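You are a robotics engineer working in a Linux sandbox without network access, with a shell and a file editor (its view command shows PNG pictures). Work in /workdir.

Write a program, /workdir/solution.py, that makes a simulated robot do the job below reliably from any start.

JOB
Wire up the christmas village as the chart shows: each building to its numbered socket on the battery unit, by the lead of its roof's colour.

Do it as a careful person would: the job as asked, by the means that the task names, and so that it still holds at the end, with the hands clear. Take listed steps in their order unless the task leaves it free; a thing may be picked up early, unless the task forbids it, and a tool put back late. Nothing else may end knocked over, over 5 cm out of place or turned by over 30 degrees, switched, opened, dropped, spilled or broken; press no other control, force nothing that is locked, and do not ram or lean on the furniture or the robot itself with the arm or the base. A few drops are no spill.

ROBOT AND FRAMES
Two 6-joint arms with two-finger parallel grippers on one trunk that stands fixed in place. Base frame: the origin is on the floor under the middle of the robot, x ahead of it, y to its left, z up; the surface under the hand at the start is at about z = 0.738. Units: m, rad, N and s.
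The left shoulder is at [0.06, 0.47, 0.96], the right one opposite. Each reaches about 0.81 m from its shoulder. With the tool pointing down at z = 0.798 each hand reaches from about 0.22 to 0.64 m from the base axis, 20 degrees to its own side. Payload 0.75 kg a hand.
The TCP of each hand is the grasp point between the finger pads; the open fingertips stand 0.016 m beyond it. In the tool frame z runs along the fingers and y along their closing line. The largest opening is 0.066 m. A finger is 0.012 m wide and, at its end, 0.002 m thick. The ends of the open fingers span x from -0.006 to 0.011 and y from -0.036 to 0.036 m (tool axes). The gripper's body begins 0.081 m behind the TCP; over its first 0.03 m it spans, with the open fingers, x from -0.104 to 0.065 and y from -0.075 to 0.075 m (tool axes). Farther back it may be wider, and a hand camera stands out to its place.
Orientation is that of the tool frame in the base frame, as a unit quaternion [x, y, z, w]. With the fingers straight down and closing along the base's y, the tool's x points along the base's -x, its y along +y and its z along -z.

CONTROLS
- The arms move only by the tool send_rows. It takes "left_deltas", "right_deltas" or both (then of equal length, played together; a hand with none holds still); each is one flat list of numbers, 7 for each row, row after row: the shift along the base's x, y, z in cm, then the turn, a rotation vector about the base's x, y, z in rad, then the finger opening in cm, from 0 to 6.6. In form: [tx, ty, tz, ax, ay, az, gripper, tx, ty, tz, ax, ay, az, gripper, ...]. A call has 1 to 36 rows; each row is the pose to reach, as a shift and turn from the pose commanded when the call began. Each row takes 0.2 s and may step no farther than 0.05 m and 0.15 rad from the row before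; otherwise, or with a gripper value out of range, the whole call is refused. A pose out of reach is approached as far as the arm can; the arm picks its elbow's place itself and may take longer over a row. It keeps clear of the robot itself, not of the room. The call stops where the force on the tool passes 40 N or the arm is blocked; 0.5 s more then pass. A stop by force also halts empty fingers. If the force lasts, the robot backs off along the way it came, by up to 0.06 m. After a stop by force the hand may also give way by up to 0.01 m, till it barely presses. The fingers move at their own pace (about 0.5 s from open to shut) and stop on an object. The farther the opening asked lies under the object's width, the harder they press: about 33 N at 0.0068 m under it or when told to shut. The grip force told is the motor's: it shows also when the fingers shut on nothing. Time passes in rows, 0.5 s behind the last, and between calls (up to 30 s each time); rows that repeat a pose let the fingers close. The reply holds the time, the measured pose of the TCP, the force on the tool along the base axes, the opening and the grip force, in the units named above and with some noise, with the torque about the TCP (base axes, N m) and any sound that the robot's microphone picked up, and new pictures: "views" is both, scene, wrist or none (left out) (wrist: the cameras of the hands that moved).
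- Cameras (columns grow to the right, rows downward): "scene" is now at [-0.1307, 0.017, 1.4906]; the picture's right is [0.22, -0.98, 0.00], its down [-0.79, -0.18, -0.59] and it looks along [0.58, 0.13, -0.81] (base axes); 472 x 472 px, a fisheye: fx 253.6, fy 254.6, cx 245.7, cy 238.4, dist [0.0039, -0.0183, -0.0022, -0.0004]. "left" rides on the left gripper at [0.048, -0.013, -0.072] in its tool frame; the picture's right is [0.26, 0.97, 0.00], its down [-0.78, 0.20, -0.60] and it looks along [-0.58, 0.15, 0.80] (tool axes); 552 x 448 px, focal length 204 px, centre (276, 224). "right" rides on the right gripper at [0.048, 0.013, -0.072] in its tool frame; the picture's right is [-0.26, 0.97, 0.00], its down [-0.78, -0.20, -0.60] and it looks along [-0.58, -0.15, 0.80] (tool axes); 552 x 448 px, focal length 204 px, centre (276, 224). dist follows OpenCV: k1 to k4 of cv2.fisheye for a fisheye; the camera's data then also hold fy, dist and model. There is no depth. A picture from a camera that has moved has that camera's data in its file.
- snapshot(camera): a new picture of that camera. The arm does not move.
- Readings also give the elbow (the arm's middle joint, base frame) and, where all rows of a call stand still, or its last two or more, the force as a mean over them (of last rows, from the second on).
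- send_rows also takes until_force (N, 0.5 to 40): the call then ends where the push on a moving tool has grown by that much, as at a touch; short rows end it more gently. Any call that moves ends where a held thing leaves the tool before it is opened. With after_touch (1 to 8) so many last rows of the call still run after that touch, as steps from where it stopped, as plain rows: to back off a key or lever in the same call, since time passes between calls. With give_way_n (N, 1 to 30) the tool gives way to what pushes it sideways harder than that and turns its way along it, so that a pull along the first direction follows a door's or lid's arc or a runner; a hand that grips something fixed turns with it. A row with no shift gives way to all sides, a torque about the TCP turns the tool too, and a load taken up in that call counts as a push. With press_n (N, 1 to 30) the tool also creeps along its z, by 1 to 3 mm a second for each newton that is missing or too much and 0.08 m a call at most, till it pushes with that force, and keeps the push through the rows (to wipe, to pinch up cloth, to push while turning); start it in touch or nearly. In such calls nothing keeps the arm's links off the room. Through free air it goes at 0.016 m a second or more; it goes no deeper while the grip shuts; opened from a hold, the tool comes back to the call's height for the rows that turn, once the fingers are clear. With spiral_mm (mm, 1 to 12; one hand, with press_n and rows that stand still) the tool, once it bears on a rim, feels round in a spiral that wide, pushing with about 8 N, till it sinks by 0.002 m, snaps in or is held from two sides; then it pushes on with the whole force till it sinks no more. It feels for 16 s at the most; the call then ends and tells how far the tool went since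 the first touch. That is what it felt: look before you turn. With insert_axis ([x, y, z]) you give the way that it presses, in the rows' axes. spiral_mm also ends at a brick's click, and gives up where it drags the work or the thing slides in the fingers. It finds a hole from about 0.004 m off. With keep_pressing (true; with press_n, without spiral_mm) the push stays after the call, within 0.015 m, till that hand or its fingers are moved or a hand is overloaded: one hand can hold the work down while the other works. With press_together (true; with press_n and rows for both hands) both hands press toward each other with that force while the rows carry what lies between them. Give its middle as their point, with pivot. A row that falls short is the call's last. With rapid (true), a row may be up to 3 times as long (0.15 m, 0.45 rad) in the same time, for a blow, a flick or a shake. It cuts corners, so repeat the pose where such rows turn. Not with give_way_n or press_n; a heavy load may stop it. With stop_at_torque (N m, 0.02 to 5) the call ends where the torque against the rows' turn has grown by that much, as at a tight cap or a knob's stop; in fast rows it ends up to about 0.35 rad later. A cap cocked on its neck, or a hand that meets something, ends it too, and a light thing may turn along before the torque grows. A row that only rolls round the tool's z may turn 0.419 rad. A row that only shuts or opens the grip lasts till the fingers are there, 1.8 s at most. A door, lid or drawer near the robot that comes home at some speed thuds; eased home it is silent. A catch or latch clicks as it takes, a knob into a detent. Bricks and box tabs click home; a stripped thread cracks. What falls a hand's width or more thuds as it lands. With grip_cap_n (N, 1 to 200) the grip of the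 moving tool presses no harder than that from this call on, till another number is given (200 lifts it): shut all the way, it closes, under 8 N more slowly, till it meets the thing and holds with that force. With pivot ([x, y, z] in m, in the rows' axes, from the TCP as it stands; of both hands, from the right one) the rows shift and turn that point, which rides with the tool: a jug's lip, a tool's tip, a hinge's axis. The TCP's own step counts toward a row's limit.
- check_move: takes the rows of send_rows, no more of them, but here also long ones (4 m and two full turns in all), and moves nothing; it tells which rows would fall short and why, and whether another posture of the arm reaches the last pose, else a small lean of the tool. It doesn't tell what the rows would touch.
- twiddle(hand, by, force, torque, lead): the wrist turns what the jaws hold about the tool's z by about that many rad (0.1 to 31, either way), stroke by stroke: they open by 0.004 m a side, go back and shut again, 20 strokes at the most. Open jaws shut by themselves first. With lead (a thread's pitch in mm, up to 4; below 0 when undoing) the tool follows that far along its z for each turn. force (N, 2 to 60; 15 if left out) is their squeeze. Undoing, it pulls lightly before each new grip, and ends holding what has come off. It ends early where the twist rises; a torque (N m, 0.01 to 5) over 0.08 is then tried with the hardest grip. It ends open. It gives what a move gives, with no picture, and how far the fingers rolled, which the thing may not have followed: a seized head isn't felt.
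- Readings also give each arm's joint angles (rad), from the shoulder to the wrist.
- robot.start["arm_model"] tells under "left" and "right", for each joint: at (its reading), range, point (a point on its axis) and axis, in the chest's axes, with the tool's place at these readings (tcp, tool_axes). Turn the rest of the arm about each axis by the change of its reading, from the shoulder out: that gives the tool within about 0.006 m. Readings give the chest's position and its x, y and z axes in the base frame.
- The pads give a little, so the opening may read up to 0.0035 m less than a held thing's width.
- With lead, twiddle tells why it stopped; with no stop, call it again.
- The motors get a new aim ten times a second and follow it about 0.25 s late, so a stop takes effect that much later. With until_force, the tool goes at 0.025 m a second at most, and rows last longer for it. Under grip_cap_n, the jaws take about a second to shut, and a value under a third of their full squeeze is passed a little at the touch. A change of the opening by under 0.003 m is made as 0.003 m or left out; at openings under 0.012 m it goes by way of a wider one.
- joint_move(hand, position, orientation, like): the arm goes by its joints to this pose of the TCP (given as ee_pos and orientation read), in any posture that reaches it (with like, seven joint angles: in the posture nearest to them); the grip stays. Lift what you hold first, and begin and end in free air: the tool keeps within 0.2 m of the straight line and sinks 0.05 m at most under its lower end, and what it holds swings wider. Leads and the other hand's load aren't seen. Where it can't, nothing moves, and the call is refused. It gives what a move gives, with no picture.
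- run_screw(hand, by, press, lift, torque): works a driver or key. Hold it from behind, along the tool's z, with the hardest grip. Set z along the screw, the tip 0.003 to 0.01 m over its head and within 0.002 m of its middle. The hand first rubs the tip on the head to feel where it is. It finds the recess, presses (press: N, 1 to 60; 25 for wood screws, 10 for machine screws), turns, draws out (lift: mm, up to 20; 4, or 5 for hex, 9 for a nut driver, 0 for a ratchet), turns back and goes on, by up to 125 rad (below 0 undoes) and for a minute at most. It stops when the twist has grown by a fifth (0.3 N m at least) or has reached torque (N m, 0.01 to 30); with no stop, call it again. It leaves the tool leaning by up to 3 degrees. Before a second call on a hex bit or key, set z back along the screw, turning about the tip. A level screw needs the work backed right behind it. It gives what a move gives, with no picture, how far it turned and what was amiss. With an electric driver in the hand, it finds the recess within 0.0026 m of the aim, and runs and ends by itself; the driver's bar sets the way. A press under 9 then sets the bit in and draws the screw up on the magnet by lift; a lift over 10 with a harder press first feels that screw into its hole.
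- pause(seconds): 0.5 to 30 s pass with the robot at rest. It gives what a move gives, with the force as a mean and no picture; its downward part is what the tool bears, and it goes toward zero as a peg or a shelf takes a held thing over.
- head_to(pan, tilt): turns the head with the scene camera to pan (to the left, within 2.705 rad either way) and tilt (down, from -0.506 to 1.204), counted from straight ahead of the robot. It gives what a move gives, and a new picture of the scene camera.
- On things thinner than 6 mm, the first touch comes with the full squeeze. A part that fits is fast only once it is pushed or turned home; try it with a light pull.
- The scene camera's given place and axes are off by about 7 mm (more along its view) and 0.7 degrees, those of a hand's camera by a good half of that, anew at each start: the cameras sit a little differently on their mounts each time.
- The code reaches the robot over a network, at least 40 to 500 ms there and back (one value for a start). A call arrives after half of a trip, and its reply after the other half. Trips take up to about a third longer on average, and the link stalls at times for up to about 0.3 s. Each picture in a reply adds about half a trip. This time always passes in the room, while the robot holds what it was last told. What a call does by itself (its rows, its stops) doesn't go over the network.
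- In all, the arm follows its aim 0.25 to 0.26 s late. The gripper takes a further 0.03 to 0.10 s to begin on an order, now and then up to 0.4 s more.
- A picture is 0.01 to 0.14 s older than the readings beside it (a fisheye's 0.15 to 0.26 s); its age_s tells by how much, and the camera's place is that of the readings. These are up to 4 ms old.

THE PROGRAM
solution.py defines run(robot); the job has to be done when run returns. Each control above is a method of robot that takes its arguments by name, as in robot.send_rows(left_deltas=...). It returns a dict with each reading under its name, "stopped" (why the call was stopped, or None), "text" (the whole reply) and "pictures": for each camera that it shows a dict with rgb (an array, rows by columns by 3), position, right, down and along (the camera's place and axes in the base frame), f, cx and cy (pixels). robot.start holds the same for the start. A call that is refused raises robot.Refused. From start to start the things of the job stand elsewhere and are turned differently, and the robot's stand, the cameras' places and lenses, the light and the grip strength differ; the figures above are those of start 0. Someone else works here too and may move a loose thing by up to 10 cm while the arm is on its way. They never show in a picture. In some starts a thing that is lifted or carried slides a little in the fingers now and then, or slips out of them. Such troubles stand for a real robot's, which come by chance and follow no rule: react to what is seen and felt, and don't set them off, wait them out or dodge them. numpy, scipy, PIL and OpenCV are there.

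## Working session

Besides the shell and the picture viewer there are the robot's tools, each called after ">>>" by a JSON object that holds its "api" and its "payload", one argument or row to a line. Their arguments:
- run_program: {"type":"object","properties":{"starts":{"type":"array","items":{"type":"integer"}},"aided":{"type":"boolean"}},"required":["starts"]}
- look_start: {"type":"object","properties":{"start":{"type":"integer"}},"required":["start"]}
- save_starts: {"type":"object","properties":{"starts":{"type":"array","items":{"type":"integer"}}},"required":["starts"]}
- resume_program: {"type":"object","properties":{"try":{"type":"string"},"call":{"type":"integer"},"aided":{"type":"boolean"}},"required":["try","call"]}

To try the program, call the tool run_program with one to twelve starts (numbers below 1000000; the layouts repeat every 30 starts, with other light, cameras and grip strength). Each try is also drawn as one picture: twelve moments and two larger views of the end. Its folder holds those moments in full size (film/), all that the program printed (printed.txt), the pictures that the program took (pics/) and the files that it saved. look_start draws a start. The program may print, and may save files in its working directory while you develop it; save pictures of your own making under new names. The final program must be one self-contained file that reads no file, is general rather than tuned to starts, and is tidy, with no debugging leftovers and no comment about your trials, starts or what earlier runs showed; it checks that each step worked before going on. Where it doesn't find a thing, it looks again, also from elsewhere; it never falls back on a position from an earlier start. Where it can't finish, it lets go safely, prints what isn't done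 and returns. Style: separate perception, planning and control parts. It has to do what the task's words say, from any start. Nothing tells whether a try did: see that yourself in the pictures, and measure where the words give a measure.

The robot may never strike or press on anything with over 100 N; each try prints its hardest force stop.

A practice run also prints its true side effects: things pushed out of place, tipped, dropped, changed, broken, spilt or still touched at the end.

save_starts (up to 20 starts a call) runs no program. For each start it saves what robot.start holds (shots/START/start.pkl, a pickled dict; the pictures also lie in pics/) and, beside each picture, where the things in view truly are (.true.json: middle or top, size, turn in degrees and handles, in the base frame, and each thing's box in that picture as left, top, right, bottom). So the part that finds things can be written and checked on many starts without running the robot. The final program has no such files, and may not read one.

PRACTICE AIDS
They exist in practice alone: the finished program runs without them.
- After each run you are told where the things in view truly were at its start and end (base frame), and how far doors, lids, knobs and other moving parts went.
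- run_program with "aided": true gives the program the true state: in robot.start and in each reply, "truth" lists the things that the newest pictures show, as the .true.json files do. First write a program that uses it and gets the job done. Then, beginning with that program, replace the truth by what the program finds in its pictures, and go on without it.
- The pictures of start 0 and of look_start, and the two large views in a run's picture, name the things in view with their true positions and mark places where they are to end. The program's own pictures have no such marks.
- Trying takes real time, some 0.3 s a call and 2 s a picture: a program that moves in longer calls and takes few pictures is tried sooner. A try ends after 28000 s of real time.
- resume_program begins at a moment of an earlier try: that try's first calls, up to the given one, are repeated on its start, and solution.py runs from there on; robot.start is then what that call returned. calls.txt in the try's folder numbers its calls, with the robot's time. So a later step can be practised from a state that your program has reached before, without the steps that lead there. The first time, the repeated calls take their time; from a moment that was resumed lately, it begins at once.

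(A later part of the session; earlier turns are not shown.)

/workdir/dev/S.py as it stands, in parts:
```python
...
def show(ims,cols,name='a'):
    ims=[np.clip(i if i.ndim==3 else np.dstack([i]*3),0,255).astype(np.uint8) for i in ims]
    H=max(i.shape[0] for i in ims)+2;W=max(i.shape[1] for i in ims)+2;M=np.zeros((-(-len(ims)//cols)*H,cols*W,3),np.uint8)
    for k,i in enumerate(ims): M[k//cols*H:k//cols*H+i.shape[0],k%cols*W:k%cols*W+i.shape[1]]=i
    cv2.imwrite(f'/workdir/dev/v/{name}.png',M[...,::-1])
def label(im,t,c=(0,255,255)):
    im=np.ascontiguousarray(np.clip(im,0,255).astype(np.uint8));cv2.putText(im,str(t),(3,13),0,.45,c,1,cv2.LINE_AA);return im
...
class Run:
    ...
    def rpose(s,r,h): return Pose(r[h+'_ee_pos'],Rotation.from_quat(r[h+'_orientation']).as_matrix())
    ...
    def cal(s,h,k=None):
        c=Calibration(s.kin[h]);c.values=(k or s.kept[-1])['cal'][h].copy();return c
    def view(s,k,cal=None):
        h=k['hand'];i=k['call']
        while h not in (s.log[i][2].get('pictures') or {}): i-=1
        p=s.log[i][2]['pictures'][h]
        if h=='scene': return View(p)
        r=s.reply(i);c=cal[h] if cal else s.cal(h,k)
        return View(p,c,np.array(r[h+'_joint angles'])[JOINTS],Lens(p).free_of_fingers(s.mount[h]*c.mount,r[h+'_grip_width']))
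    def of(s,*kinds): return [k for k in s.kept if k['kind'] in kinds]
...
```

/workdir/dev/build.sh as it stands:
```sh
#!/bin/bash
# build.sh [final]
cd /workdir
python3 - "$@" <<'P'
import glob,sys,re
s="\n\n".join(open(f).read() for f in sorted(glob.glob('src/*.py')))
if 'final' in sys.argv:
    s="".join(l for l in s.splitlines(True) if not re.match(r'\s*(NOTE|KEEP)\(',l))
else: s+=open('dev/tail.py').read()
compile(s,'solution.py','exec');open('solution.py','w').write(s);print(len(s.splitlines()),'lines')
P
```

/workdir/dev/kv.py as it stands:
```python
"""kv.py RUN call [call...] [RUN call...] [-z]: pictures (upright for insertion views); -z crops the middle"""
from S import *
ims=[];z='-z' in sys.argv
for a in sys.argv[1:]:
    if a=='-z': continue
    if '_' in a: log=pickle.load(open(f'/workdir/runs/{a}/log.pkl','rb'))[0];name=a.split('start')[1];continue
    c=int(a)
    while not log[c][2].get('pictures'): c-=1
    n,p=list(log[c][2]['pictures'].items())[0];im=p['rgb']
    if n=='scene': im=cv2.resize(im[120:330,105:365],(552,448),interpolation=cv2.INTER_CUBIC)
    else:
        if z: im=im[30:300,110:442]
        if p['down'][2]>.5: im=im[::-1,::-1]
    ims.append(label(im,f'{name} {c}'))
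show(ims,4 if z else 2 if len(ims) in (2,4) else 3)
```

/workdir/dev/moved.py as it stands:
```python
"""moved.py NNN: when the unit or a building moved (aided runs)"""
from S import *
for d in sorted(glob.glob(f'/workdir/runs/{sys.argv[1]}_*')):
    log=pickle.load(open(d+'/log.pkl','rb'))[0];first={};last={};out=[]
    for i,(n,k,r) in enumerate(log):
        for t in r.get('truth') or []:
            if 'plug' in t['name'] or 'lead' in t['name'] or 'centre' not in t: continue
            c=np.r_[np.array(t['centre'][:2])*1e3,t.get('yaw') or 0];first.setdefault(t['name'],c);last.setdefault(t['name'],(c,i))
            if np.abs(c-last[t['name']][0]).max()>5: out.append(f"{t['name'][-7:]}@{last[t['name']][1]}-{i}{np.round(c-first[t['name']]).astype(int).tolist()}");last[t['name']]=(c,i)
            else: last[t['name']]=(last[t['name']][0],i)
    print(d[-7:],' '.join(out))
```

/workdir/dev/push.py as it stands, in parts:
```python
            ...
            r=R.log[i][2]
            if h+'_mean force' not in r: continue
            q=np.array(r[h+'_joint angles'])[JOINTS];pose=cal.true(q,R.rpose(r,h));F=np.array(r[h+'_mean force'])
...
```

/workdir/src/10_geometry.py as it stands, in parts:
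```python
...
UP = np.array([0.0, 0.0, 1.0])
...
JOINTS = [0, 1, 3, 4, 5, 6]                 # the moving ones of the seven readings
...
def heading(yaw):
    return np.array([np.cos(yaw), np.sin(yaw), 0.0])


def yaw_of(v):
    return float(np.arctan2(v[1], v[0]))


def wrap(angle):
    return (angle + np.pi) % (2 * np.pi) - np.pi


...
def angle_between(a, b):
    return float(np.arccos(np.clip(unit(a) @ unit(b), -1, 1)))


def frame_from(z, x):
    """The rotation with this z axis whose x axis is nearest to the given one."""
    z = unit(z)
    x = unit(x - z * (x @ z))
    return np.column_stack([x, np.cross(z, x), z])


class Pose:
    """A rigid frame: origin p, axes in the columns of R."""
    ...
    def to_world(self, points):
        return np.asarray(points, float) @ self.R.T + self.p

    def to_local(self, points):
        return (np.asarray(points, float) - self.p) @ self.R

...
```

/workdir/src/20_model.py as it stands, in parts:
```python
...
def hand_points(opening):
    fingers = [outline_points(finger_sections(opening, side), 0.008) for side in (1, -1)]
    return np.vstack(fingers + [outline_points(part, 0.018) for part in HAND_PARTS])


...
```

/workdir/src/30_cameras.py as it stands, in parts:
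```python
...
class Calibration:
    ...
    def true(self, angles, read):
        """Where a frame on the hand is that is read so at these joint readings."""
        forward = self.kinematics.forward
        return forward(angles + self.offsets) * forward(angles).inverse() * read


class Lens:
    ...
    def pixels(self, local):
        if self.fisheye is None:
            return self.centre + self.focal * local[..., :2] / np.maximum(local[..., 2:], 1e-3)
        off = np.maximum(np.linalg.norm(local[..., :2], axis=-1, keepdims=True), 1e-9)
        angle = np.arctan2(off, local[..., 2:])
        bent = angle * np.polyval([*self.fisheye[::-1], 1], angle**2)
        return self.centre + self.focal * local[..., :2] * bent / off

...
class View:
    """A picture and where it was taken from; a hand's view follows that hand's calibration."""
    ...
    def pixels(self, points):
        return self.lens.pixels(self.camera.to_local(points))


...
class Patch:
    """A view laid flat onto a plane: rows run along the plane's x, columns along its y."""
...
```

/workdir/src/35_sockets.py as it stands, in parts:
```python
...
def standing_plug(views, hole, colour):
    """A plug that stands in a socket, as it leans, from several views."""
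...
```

View /workdir/dev/v/a.png

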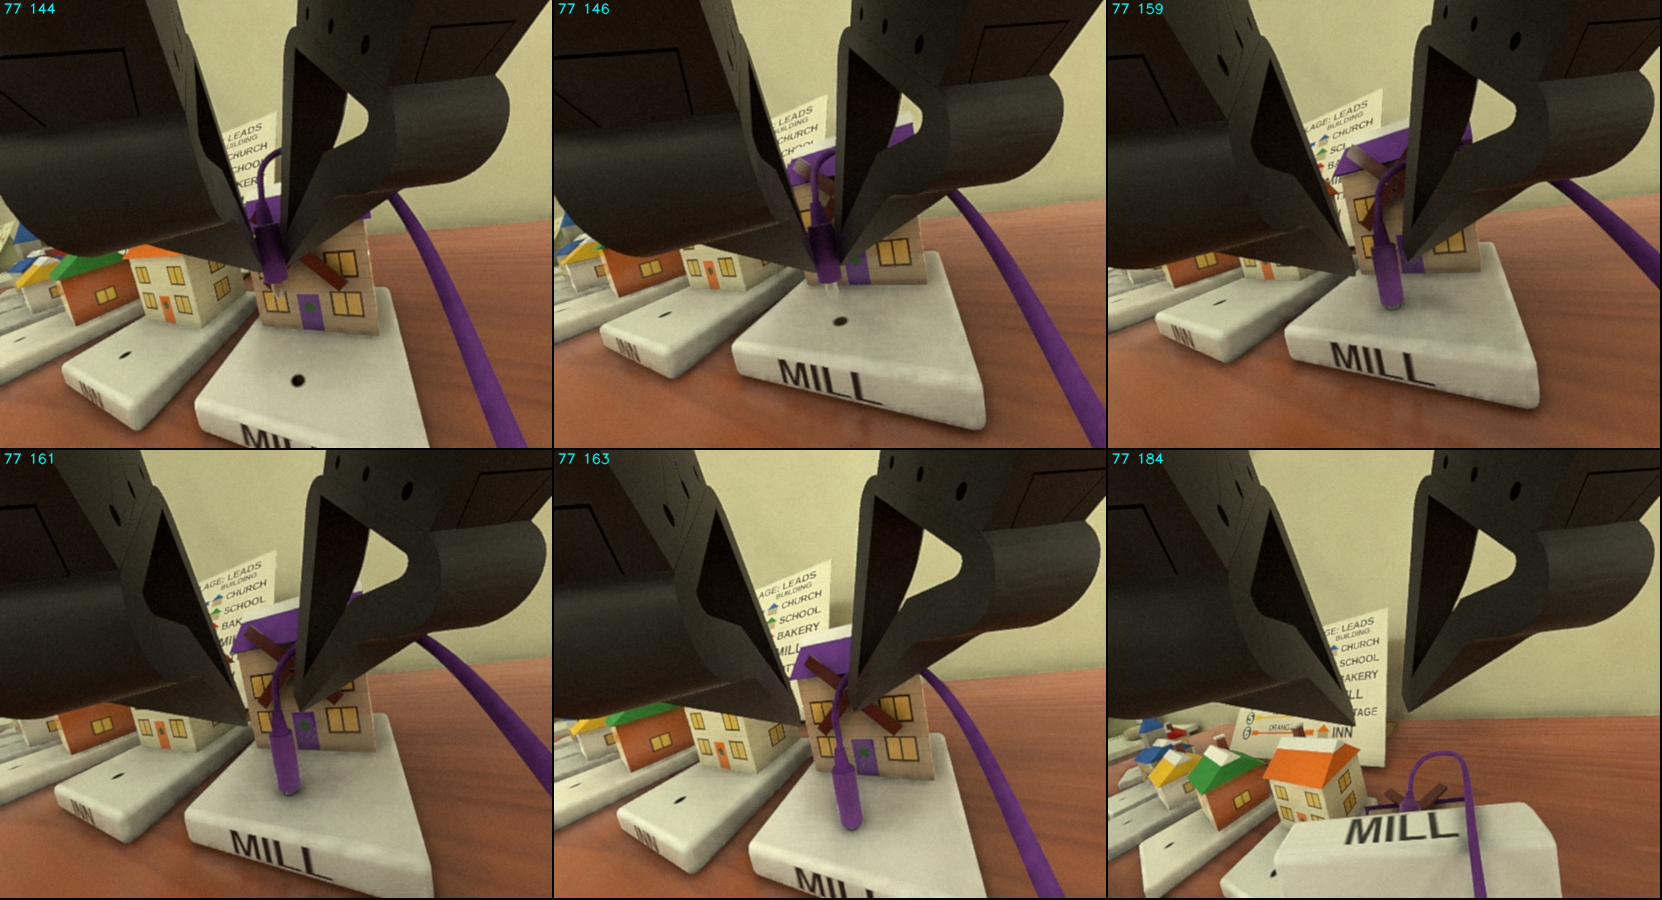

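```bash
cd /workdir/dev; cat > wd.py <<'E'
"""wd.py NNN...: vertical force in the withdrawals after each insertion"""
import glob,re,sys
for n in sys.argv[1:]:
  for f in sorted(glob.glob(f'/workdir/runs/{n}_*/notes.txt')):
    L=open(f).read().split('\n');o=''
    for i,l in enumerate(L):
        if 'INSERT' in l: w=l.split()[3][0]+('B' if 'building' in l else 'U');sh=''
        if 'SHOULDER' in l: sh='s'
        if 'HOME' in l:
            G=[]
            for g in L[i+1:i+12]:
                if 'glide' not in g: break
                G.append(float(re.findall(r'\[(.*?)\]',g)[3].split(',')[2]))
            if G and not re.search('SHOULDER|STANDS',g): o+=f' {w}{sh}{-min(G):.1f}'+(f'@{l.split()[0][1:]}' if min(G)<-3.6 else '')
    print(n,f.split('/')[3][9:],o)
E
python3 wd.py 032 037; python3 moved.py 037 | cut -c1-400
```

```text
032 62  pB1.7 pU1.7 oB1.8 oU1.8 gB2.6 gU2.2 yBs2.2 yU2.8 bB1.9 bU1.8 rB4.2@713 rU2.4
032 77  pB3.7@162 pU2.5 oB2.3 gB2.4 gU2.2 yB2.5 yU1.7 bB2.6 bU1.7 rBs7.0@811 rU1.9
032 78  pB1.8 pU1.8 oB2.2 oU1.7 gB2.2 gU2.7 yB3.2 yU3.0 rB2.3 rU1.9 bB4.8@641 bU1.9
032 79  pB1.8 pU3.5 oBs5.4@392 oU2.0 gB2.1 gU2.5 yB2.2 yU1.8 bB2.1 bU1.9 rB2.5 rU2.2
032 80  pB2.2 pU1.9 oB2.1 oU1.9 gB2.2 gU2.0 yB2.4 yU3.0 bB2.3 bU1.9 rBs3.7@672 rU4.9@750
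032 81  pB2.0 pU2.0 oB2.2 oU1.8 gB1.8 gU2.4 yB2.2 yU2.2 bB2.6 bU1.9 rB2.2 rU2.3
032 82  pB2.1 pU2.2 oB3.5 gB2.7 oU2.5 gU2.3 yB2.5 yU1.9 bB3.8@619 bU2.0 rB4.5@708 rU1.6
032 84  pB2.0 pU2.1 oB2.1 gB2.3
032 85  pB1.9 pU1.9 oB2.2 oU2.2 gB1.9 gU3.5 yB2.4 yU2.3 rB3.9@535 rU2.3 bBs1.9 bU1.9
032 87  pB2.3 pU2.2 oB2.0 oU1.9 gB2.2 gU2.2 yB2.1 yU1.9 bB2.1 bU1.8 rB2.7 rU2.6
032 88  pB2.0 pU1.9 oB2.5 oU2.0 gB2.1 gU2.1 yB2.0 yU2.2 bB2.0 bU1.8 rB2.2 rU2.0
032 97  pB1.7 pU2.0 oB2.4 oU2.1 gB4.5@445 gU3.0 yB2.0 yU2.2 bB2.3 bU1.9 rB3.3 rU2.2
037 77  pBs6.7@177 pUs2.7 oBs2.6 gBs2.4 oUs2.5 gUs2.1 yBs1.9 yUs1.6 bBs2.6 bUs1.9 rBs5.4@856 rUs2.1
037 79  pBs1.9 pUs2.3 oBs1.9 oUs2.0 gBs2.4 gUs3.4 yBs1.8 yUs1.6 bBs2.0 bUs2.0 rUs2.1
037 84  pBs2.6 pUs1.9 oBs2.1 oUs2.0 yBs1.9 yUs2.8 bBs1.8 bUs1.8 rBs2.0 rUs4.0@1102
start77 el mill@181-182[14, -1, 1] el mill@182-183[-27, -3, 16] el mill@277-291[-17, 2, 10] el mill@420-421[-4, 2, 9]  bakery@860-861[16, -7, 0]  bakery@861-862[4, -2, 1]
start79 
start84 
```

```bash
cd /workdir/runs; for r in 028_start58 029_start58 030_start58 031_start55; do echo == $r; head -1 $r/calls.txt; grep -A9 "def way_out\|def withdraw" $r/solution.py | grep -v '"""\|^$' | grep "shifted\|for on" ; sed -n '/busy=hand/,$p' $r/solution.py | tail -n +2 | cut -c1-200; head -12 $r/notes.txt | cut -c1-110; done; cd ../dev; python3 moved.py 027 | cut -c1-300;  python3 moved.py 024 | cut -c1-300
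```

```text
== 028_start58
1 4.6 s send_rows
    h=hands['right'];h.arm.travel(h.planner.over_the_cords());KEEP('a',h.arm.look());survey.look_for_plugs(np.array([.27,-.218,.74]));print(h.arm.pose.p)
[7 461.5]  go right 1 [44. 22. 91.  0. 84. 55.]
[9 None]  plugs at [ 0.27  -0.218] [('purple', 0.84)]
[9 None] real 37 cpu 1
== 029_start58
1 4.6 s send_rows
    h=hands['right'];l=hands['left'];c=(h.arm.pose*h.arm.mount).p+[-.01,0,.02]
    ps=l.planner.viewpoints(spread_about(c,.03,.01,.04),looking_down((-100,-90,-80),(0,5,10)),(.22,.25),True);print(len(ps))
    l.go(min(ps,key=lambda q:effort(q,l.arm.posture)));l.arm.look()
    for i in range(4):
        h.arm.glide(h.arm.pose.shifted(.025*UP));l.arm.look()
    h.arm.look()
[2 459.2]  go left 1 [ 26.  40.  97. 106.  62. -62.]
[4 461.1]   glide [ 0.  0. 25.] [-1.   1.1 -0.5] [-0.43, -0.21, -2.53] 
[6 463.0]   glide [ 0.  0. 25.] [ 0.1 -0.5  0.1] [-0.17, 0.07, -2.51] 
[8 464.9]   glide [ 0.  0. 25.] [ 0.1 -0.9 -1.5] [-0.25, 0.23, -3.75] 
[10 466.8]   glide [ 0.  0. 25.] [-0.7 -1.6 -7.9] [0.82, 0.19, -6.26] 
[12 None] real 43 cpu 0
== 030_start58
1 4.6 s send_rows
            return [tool.shifted(0.025 * UP - 0.05 * tool.R[:, 2])]
    h=hands['right'];h.let_go();KEEP('a',h.arm.look());survey.look_for_plugs(np.array([.27,-.218,.74]))
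[3 452.1]   glide [ 5.9  0.8 12. ] [-0.7  2.  -2.2] [-0.55, -0.21, -1.33] 
[4 453.5]   glide [ 6.7 -1.2 10.2] [-0.5  3.9  1.9] [-1.45, -0.09, -2.12] 
[5 455.4]   glide [ 0.5 -3.9 43.1] [0.4 1.1 1.6] [3.79, 3.27, -2.26] 
[6 457.6]   glide [-37.   -5.9  48.4] [ 2.2 -0.   2.1] [3.76, 2.83, -1.1] 
[9 461.8]  go right 1 [46. 29. 90. -1. 79. 27.]
[11 None]  plugs at [ 0.27  -0.218] [('green', 0.98)]
[11 None] real 26 cpu 1
== 031_start55
1 4.8 s send_rows
            return [tool.shifted(0.025 * UP - 0.05 * tool.R[:, 2])]
    h=hands['right'];h.let_go();KEEP('a',h.arm.look());survey.look_for_plugs(np.array([.336,-.2,.74]))
[3 629.5]   glide [ 5.7 -1.8 12. ] [ 0.8 -1.1 -1.9] [0.09, -0.02, -1.95] 
[4 630.7]   glide [ 4.9 -0.7  9.9] [0.4 0.2 1.6] [-0.08, -0.2, -1.52] 
[5 632.5]   glide [-0.4 -0.2 43.4] [-0.1 -0.1 -2.9] [-0.08, 0.37, -2.65] 
[6 634.7]   glide [-35.2  11.2  52.9] [0.5 0.7 2.3] [3.36, 2.89, -1.2] 
[9 638.4]  go right 1 [41. 33. 71. -0. 93. 52.]
[11 None]  plugs at [ 0.336 -0.2  ] [('green', 1.0), ('red', 0.86)]
[11 None] real 25 cpu 1
start32 
start47 
start48 
start49 del inn@463-592[1, 19, -11]
start50 
start51 
start52  bakery@647-739[-203, -145, 98]  church@671-739[0, -29, 18] ry unit@866-867[-40, 7, -16] ry unit@867-868[-65, 12, -28]  bakery@894-924[-191, -155, 89] ry unit@957-958[-74, 9, -33]
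start54 
start55 ry unit@374-375[-99, -90, -32] ry unit@375-376[-88, -82, -27] ry unit@376-377[-80, -84, -23] el mill@335-387[-77, 69, -25] del inn@377-387[1, 5, -6] ry unit@377-400[-84, -72, -31] el mill@413-418[-101, 140, -67] ry unit@420-421[-76, -78, -31] el mill@429-430[-86, 174, 277] ry unit@422-437[-1
start57 
start58 ry unit@210-254[-159, -120, -41] ry unit@254-255[-144, -127, -33] ry unit@256-264[-142, -107, -37] el mill@157-337[-34, 31, -21]
start67 cottage@499-500[-52, -7, -17] ry unit@556-573[-23, -47, 14] cottage@513-573[-83, -25, -4] ry unit@573-574[-47, -46, 26] cottage@573-574[-111, -52, 24]
start36 
start37 cottage@210-242[-50, -30, -8]
start38 cottage@616-756[1, -8, 8]  church@593-759[-75, -39, 20]
start39 
start40 ry unit@590-626[6, 18, 0]
start41 
start42 
start43 ry unit@201-202[-5, -8, -3] ry unit@202-203[-27, -29, -4]  church@768-776[-6, -8, 6] ry unit@1022-1056[-20, -20, -4] ry unit@1463-1464[-13, -12, -2]
start44  school@634-635[-13, 8, -1]
start45 
```

```bash
cd /workdir/dev; python3 - <<'E'
from S import *
L=pickle.load(open('../runs/029_start58/log.pkl','rb'))[0];ims=[]
for i in (3,9):
    p=L[i][2]['pictures']['left'];v=View(p);r=L[i-1][2];t=np.array(r['right_ee_pos'])
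    P=Patch(v,Pose(t+[-.07,0,.03],np.column_stack([-UP,[1,0,0],[0,-1,0]])),.14,.17,.0005);ims.append(P.rgb)
show(ims,2)
E
```

```text
(no output)
```

View /workdir/dev/v/a.png

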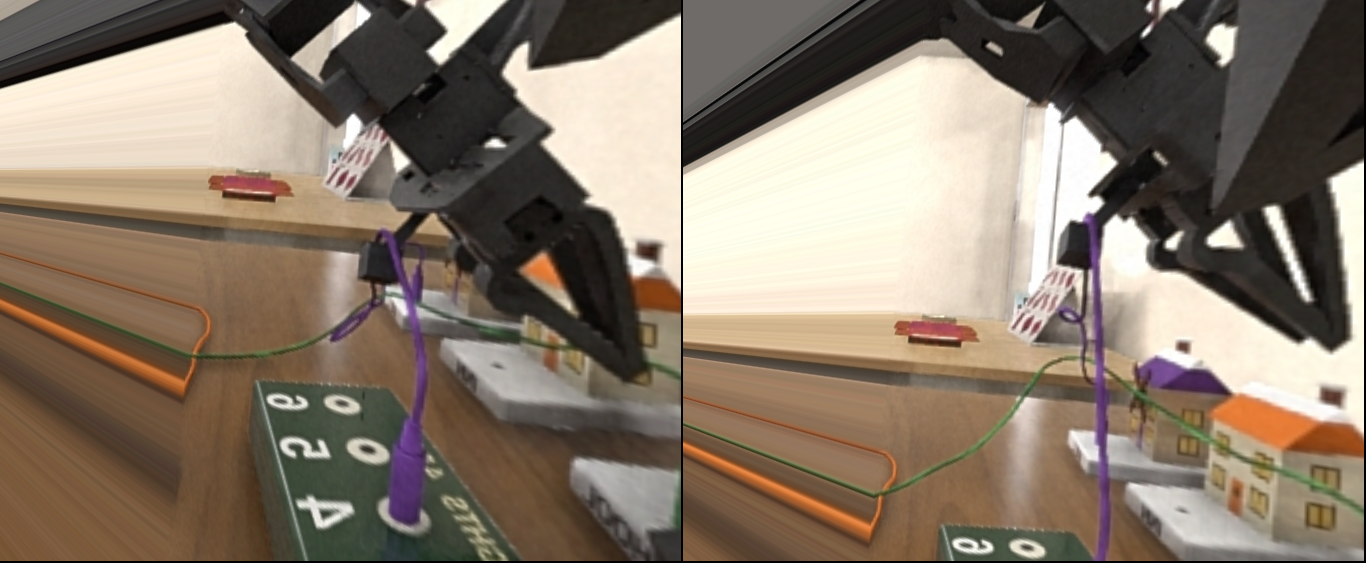

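```bash
cd /workdir/dev; cat > t.py <<'E'
from S import *
import re
rows=[]
for d in sorted(glob.glob('/workdir/runs/03[27]_*')):
    R=Run(d)
    for k in R.of('seated'):
        if k['end'].at_unit: continue
        h=k['hand'];c=R.cal(h,k);fr=Pose(k['hole'],k['village'].buildings[k['end'].colour].R);i=k['call'];F=[];X=[]
        for j in range(i-5,i):
            r=R.log[j][2];P=c.true(np.array(r[h+'_joint angles'])[JOINTS],R.rpose(r,h));pts=fr.to_local(P.to_world(hand_points(.024)))
            F.append(r[h+'_mean force'][2]);X.append(pts[(pts[:,2]<.12)&(abs(pts[:,1])<.05),0].max()*1e3 if j<i-1 else 0)
        rows.append((min(F),d[-11:].replace('_start','/'),i,k['end'].colour,round(np.degrees(wrap(yaw_of(P.R[:,2])-fr.yaw))),np.round(X[:4]),np.round(F,1)))
rows.sort(key=lambda r:r[0])
for r in rows[:16]: print(*r[1:])
A=np.array([(r[0],r[5][3]) for r in rows])
for lo in range(6,32,3):
    m=(A[:,1]>=lo)&(A[:,1]<lo+3);print(lo,m.sum(),(A[m,0]<-3.1).sum(),end=' | ')
E
python3 t.py
```

```text
032/77 818 red -25 [16. 21. 27. 26.] [ 0.3 -4.3 -4.2 -7.  -0.9]
037/77 184 purple 31 [13. 17. 21. 20.] [-0.3 -3.5 -4.2 -6.7 -1. ]
032/79 399 orange -6 [ 7.  8. 15. 15.] [-0.4 -4.1 -5.1 -5.4 -1. ]
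037/77 863 red -26 [15. 21. 25. 24.] [ 0.2 -2.2 -4.2 -5.4 -1.2]
032/78 648 blue 28 [10. 14. 21. 17.] [-0.3 -1.7 -1.9 -4.8 -1.4]
032/97 452 green 10 [ 6. 10. 17. 15.] [-0.6 -1.7 -1.9 -4.6 -1. ]
032/82 715 red -27 [ 9. 14. 19. 18.] [-0.8 -1.9 -2.8 -4.5 -1.7]
032/62 720 red -31 [10. 15. 19. 19.] [ 0.5 -2.  -2.2 -4.2 -1.7]
032/85 542 red 28 [10. 15. 20. 19.] [-0.2 -1.7 -1.9 -3.8 -1. ]
032/82 626 blue 35 [12. 16. 22. 20.] [-0.2 -1.6 -1.8 -3.8 -1.4]
032/77 169 purple 31 [10. 15. 19. 19.] [-0.  -2.2 -2.5 -3.7 -1.5]
032/80 679 red 35 [13. 16. 22. 20.] [-0.9 -2.3 -2.2 -3.7 -1.2]
032/82 331 orange -3 [ 5. 10. 17. 18.] [ 0.3 -1.8 -2.  -3.4 -1.6]
032/97 767 red 19 [ 8. 14. 19. 17.] [ 0.3 -1.5 -1.8 -3.3 -1.2]
037/79 967 red 14 [10. 14. 19. 20.] [ 0.2 -2.8 -3.3 -2.9 -0.7]
032/78 441 yellow -64 [17. 20. 22. 20.] [-0.  -1.5 -2.  -3.2 -1.2]
6 0 0 | 9 0 0 | 12 2 0 | 15 31 4 | 18 39 10 | 21 8 0 | 24 7 2 | 27 1 0 | 30 0 0 | 
```

```bash
cd /workdir/dev; python3 resume.py 037_start77 177 "
h=hands['right'];a=h.arm;a.bear(0);a.grip(RELEASE_OPENING);a.look()
W=h.planner.way_out()
for p in W[:2]+[W[1].toward(W[2],s) for s in (.33,.66,1)]: a.glide(p);a.look()"
```

```text
2273 lines
```

>>> {"api": "resume_program", "payload": {
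  "try": "037_start77",
  "call": 177
}}

```text
start 77: the program ran to its end; ended at 335 s after 13 calls; force stops 0; side effects: village purple lead is still touched; picture: runs/038_start77/film.png
truly, at the start (base frame, m): red lead middle [0.283, 0.269, 0.733]; red plug middle [0.26, 0.112, 0.737], turned 178.0 degrees; red plug middle [0.298, 0.111, 0.737], turned 178.0 degrees; blue lead middle [0.368, 0.165, 0.733]; blue plug middle [0.315, 0.029, 0.737], turned -170.0 degrees; blue plug middle [0.353, 0.035, 0.737], turned -170.0 degrees; yellow lead middle [0.53, 0.251, 0.733]; yellow plug middle [0.485, 0.114, 0.737], turned 169.0 degrees; yellow plug middle [0.521, 0.107, 0.737], turned 169.0 degrees; green lead middle [0.302, -0.266, 0.733]; green plug middle [0.304, -0.121, 0.737], turned -8.0 degrees; green plug middle [0.341, -0.127, 0.737], turned -7.0 degrees; orange lead middle [0.32, -0.433, 0.734]; orange plug middle [0.364, -0.293, 0.737], turned -28.0 degrees; orange plug middle [0.402, -0.316, 0.737], turned -27.0 degrees; purple lead middle [0.304, -0.355, 0.734]
truly, at the end (base frame, m): red lead middle [0.283, 0.269, 0.733]; red plug middle [0.26, 0.112, 0.737], turned 178.0 degrees; red plug middle [0.298, 0.111, 0.737], turned 178.0 degrees; blue lead middle [0.368, 0.165, 0.733]; blue plug middle [0.315, 0.029, 0.737], turned -170.0 degrees; blue plug middle [0.353, 0.035, 0.737], turned -170.0 degrees; yellow lead middle [0.53, 0.251, 0.733]; yellow plug middle [0.485, 0.114, 0.737], turned 169.0 degrees; yellow plug middle [0.521, 0.107, 0.737], turned 169.0 degrees; green lead middle [0.302, -0.266, 0.733]; green plug middle [0.304, -0.121, 0.737], turned -8.0 degrees; green plug middle [0.341, -0.127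, 0.737], turned -7.0 degrees; orange lead middle [0.322, -0.433, 0.734]; purple lead middle [0.429, -0.415, 0.773]; purple plug middle [0.39, -0.222, 0.737], turned -39.0 degrees; purple plug middle [0.554, -0.43, 0.796], turned 114.0 degrees
```

```bash
cd /workdir/dev; cat ../runs/038_start77/notes.txt | cut -c1-100; python3 kv.py -z 038_start77 3 5 7 9 11 13
```

```text
[4 328.9]   glide [ 5.1  3.1 12. ] [-2.1 -0.3 -2.9] [-0.74, -0.12, -3.65] 
[6 330.5]   glide [ 7.3  3.4 10.9] [-3.  -0.3 -4.7] [-1.37, -0.4, -4.11] 
[8 332.0]   glide [ 3.   0.3 19.6] [-2.6  0.3 -4. ] [-0.53, -0.36, -5.03] 
[10 333.5]   glide [ 2.6 -0.3 18.8] [-2.2  0.4 -3.8] [1.21, 0.57, -5.58] 
[12 335.0]   glide [ 2.2 -0.4 19.1] [-1.3 -0.6 -3.7] [0.57, 0.12, -5.0] 
[13 None] real 33 cpu 0
```

View /workdir/dev/v/a.png

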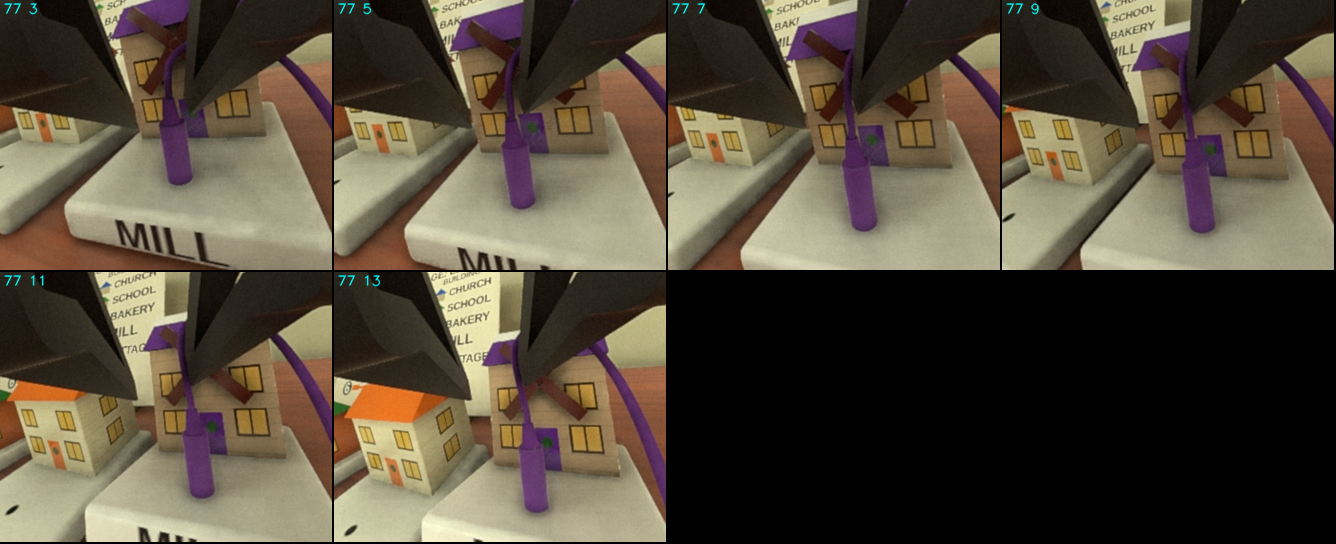

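```bash
cd /workdir/dev; cat > over.py <<'E'
from S import *
def cases():
  for d in sorted(glob.glob('/workdir/runs/037_*')):
    R=Run(d);W={e['hand']:e['white'] for e in pickle.load(open(f'set/032{d[-8:]}.pkl','rb'))};K=R.of('over')
    for j in range(0,len(K),3):
        V=[R.view(k) for k in K[j:j+3]];k=K[j+2]
        for v in V: v.calibration.white=W[k['hand']]
        T=[t for i in range(k['call']-5,k['call']+3) for t in R.log[i][2].get('truth') or [] if t['name']==k['colour']+' plug' and np.linalg.norm(t['centre']-k['hole'])<.04]
        yield d[-2:]+' '+str(k['call']),V,k['hole'],k['colour'],[t['tilt'] for t in T]
if __name__=='__main__':
  ims=[]
  for n,V,hole,col,T in list(cases())[:40]:
    p=standing_plug(V,hole,col);e=np.degrees(angle_between(p.axis,-UP));print(n,round(e),T[::3],round((p.middle-hole)[2]*1e3),end=' | ')
    if T and e>T[-1]+6 and len(ims)<18:
      for v in V:
        c=v.pixels(hole+.018*UP);M=np.array([[3,0,90-3*c[0]],[0,3,150-3*c[1]]]);im=cv2.warpAffine(v.rgb,M,(180,300),flags=cv2.INTER_CUBIC)
        F=frame_from(p.axis,heading(0))
        for x,r in ((.013,.006),(-.013,.006),(-.023,.0027)):
            for q in v.pixels(p.middle+x*p.axis+r*np.array([F@heading(a) for a in np.arange(0,6.28,.4)])): cv2.circle(im,tuple((M@[*q,1]).astype(int).tolist()),1,(255,255,255),-1)
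        ims.append(label(im[::-1,::-1],n))
  show(ims,9)
E
python3 over.py
```

```text
77 163 10 [1, 1, 3] 14 | 77 228 11 [0, 0, 0] 16 | 77 253 3 [4, 4, 3] 14 | 77 313 1 [2, 2, 2] 19 | 77 371 10 [1, 1, 1] 16 | 77 396 8 [4, 4, 3] 13 | 77 477 0 [0, 0, 0] 18 | 77 536 12 [1, 1, 1] 16 | 77 599 3 [2, 2, 2] 16 | 77 657 2 [4, 4, 4] 16 | 77 726 1 [5, 5, 5] 18 | 77 787 7 [2, 2, 2] 16 | 77 845 2 [2, 2, 3] 17 | 77 905 3 [1, 1, 1] 16 | 79 159 3 [0, 0, 0] 16 | 79 218 12 [1, 1, 1] 15 | 79 243 3 [3, 3, 3] 12 | 79 331 1 [1, 1, 1] 19 | 79 395 5 [1, 1, 1] 18 | 79 495 10 [1, 1, 1] 15 | 79 555 9 [1, 1, 1] 15 | 79 580 11 [4, 4, 3] 12 | 79 605 8 [4, 4, 3] 12 | 79 668 1 [1, 1, 1] 18 | 79 723 2 [1, 1, 1] 17 | 79 779 7 [1, 1, 1] 17 | 79 804 4 [7, 7, 6] 15 | 79 828 1 [4, 4, 3] 13 | 79 879 8 [1, 1, 1] 17 | 79 943 7 [1, 1, 2] 17 | 79 1009 8 [1, 1, 1] 16 | 84 163 3 [1, 1, 1] 18 | 84 238 10 [1, 1, 1] 14 | 84 309 4 [1, 1, 1] 18 | 84 373 5 [1, 1, 1] 18 | 84 442 12 [1, 1, 1] 17 | 84 455 13 [3, 3, 2] 16 | 84 468 5 [6, 6, 6] 18 | 84 481 8 [6, 6, 6] 17 | 84 494 13 [7, 7, 7] 17 | 
```

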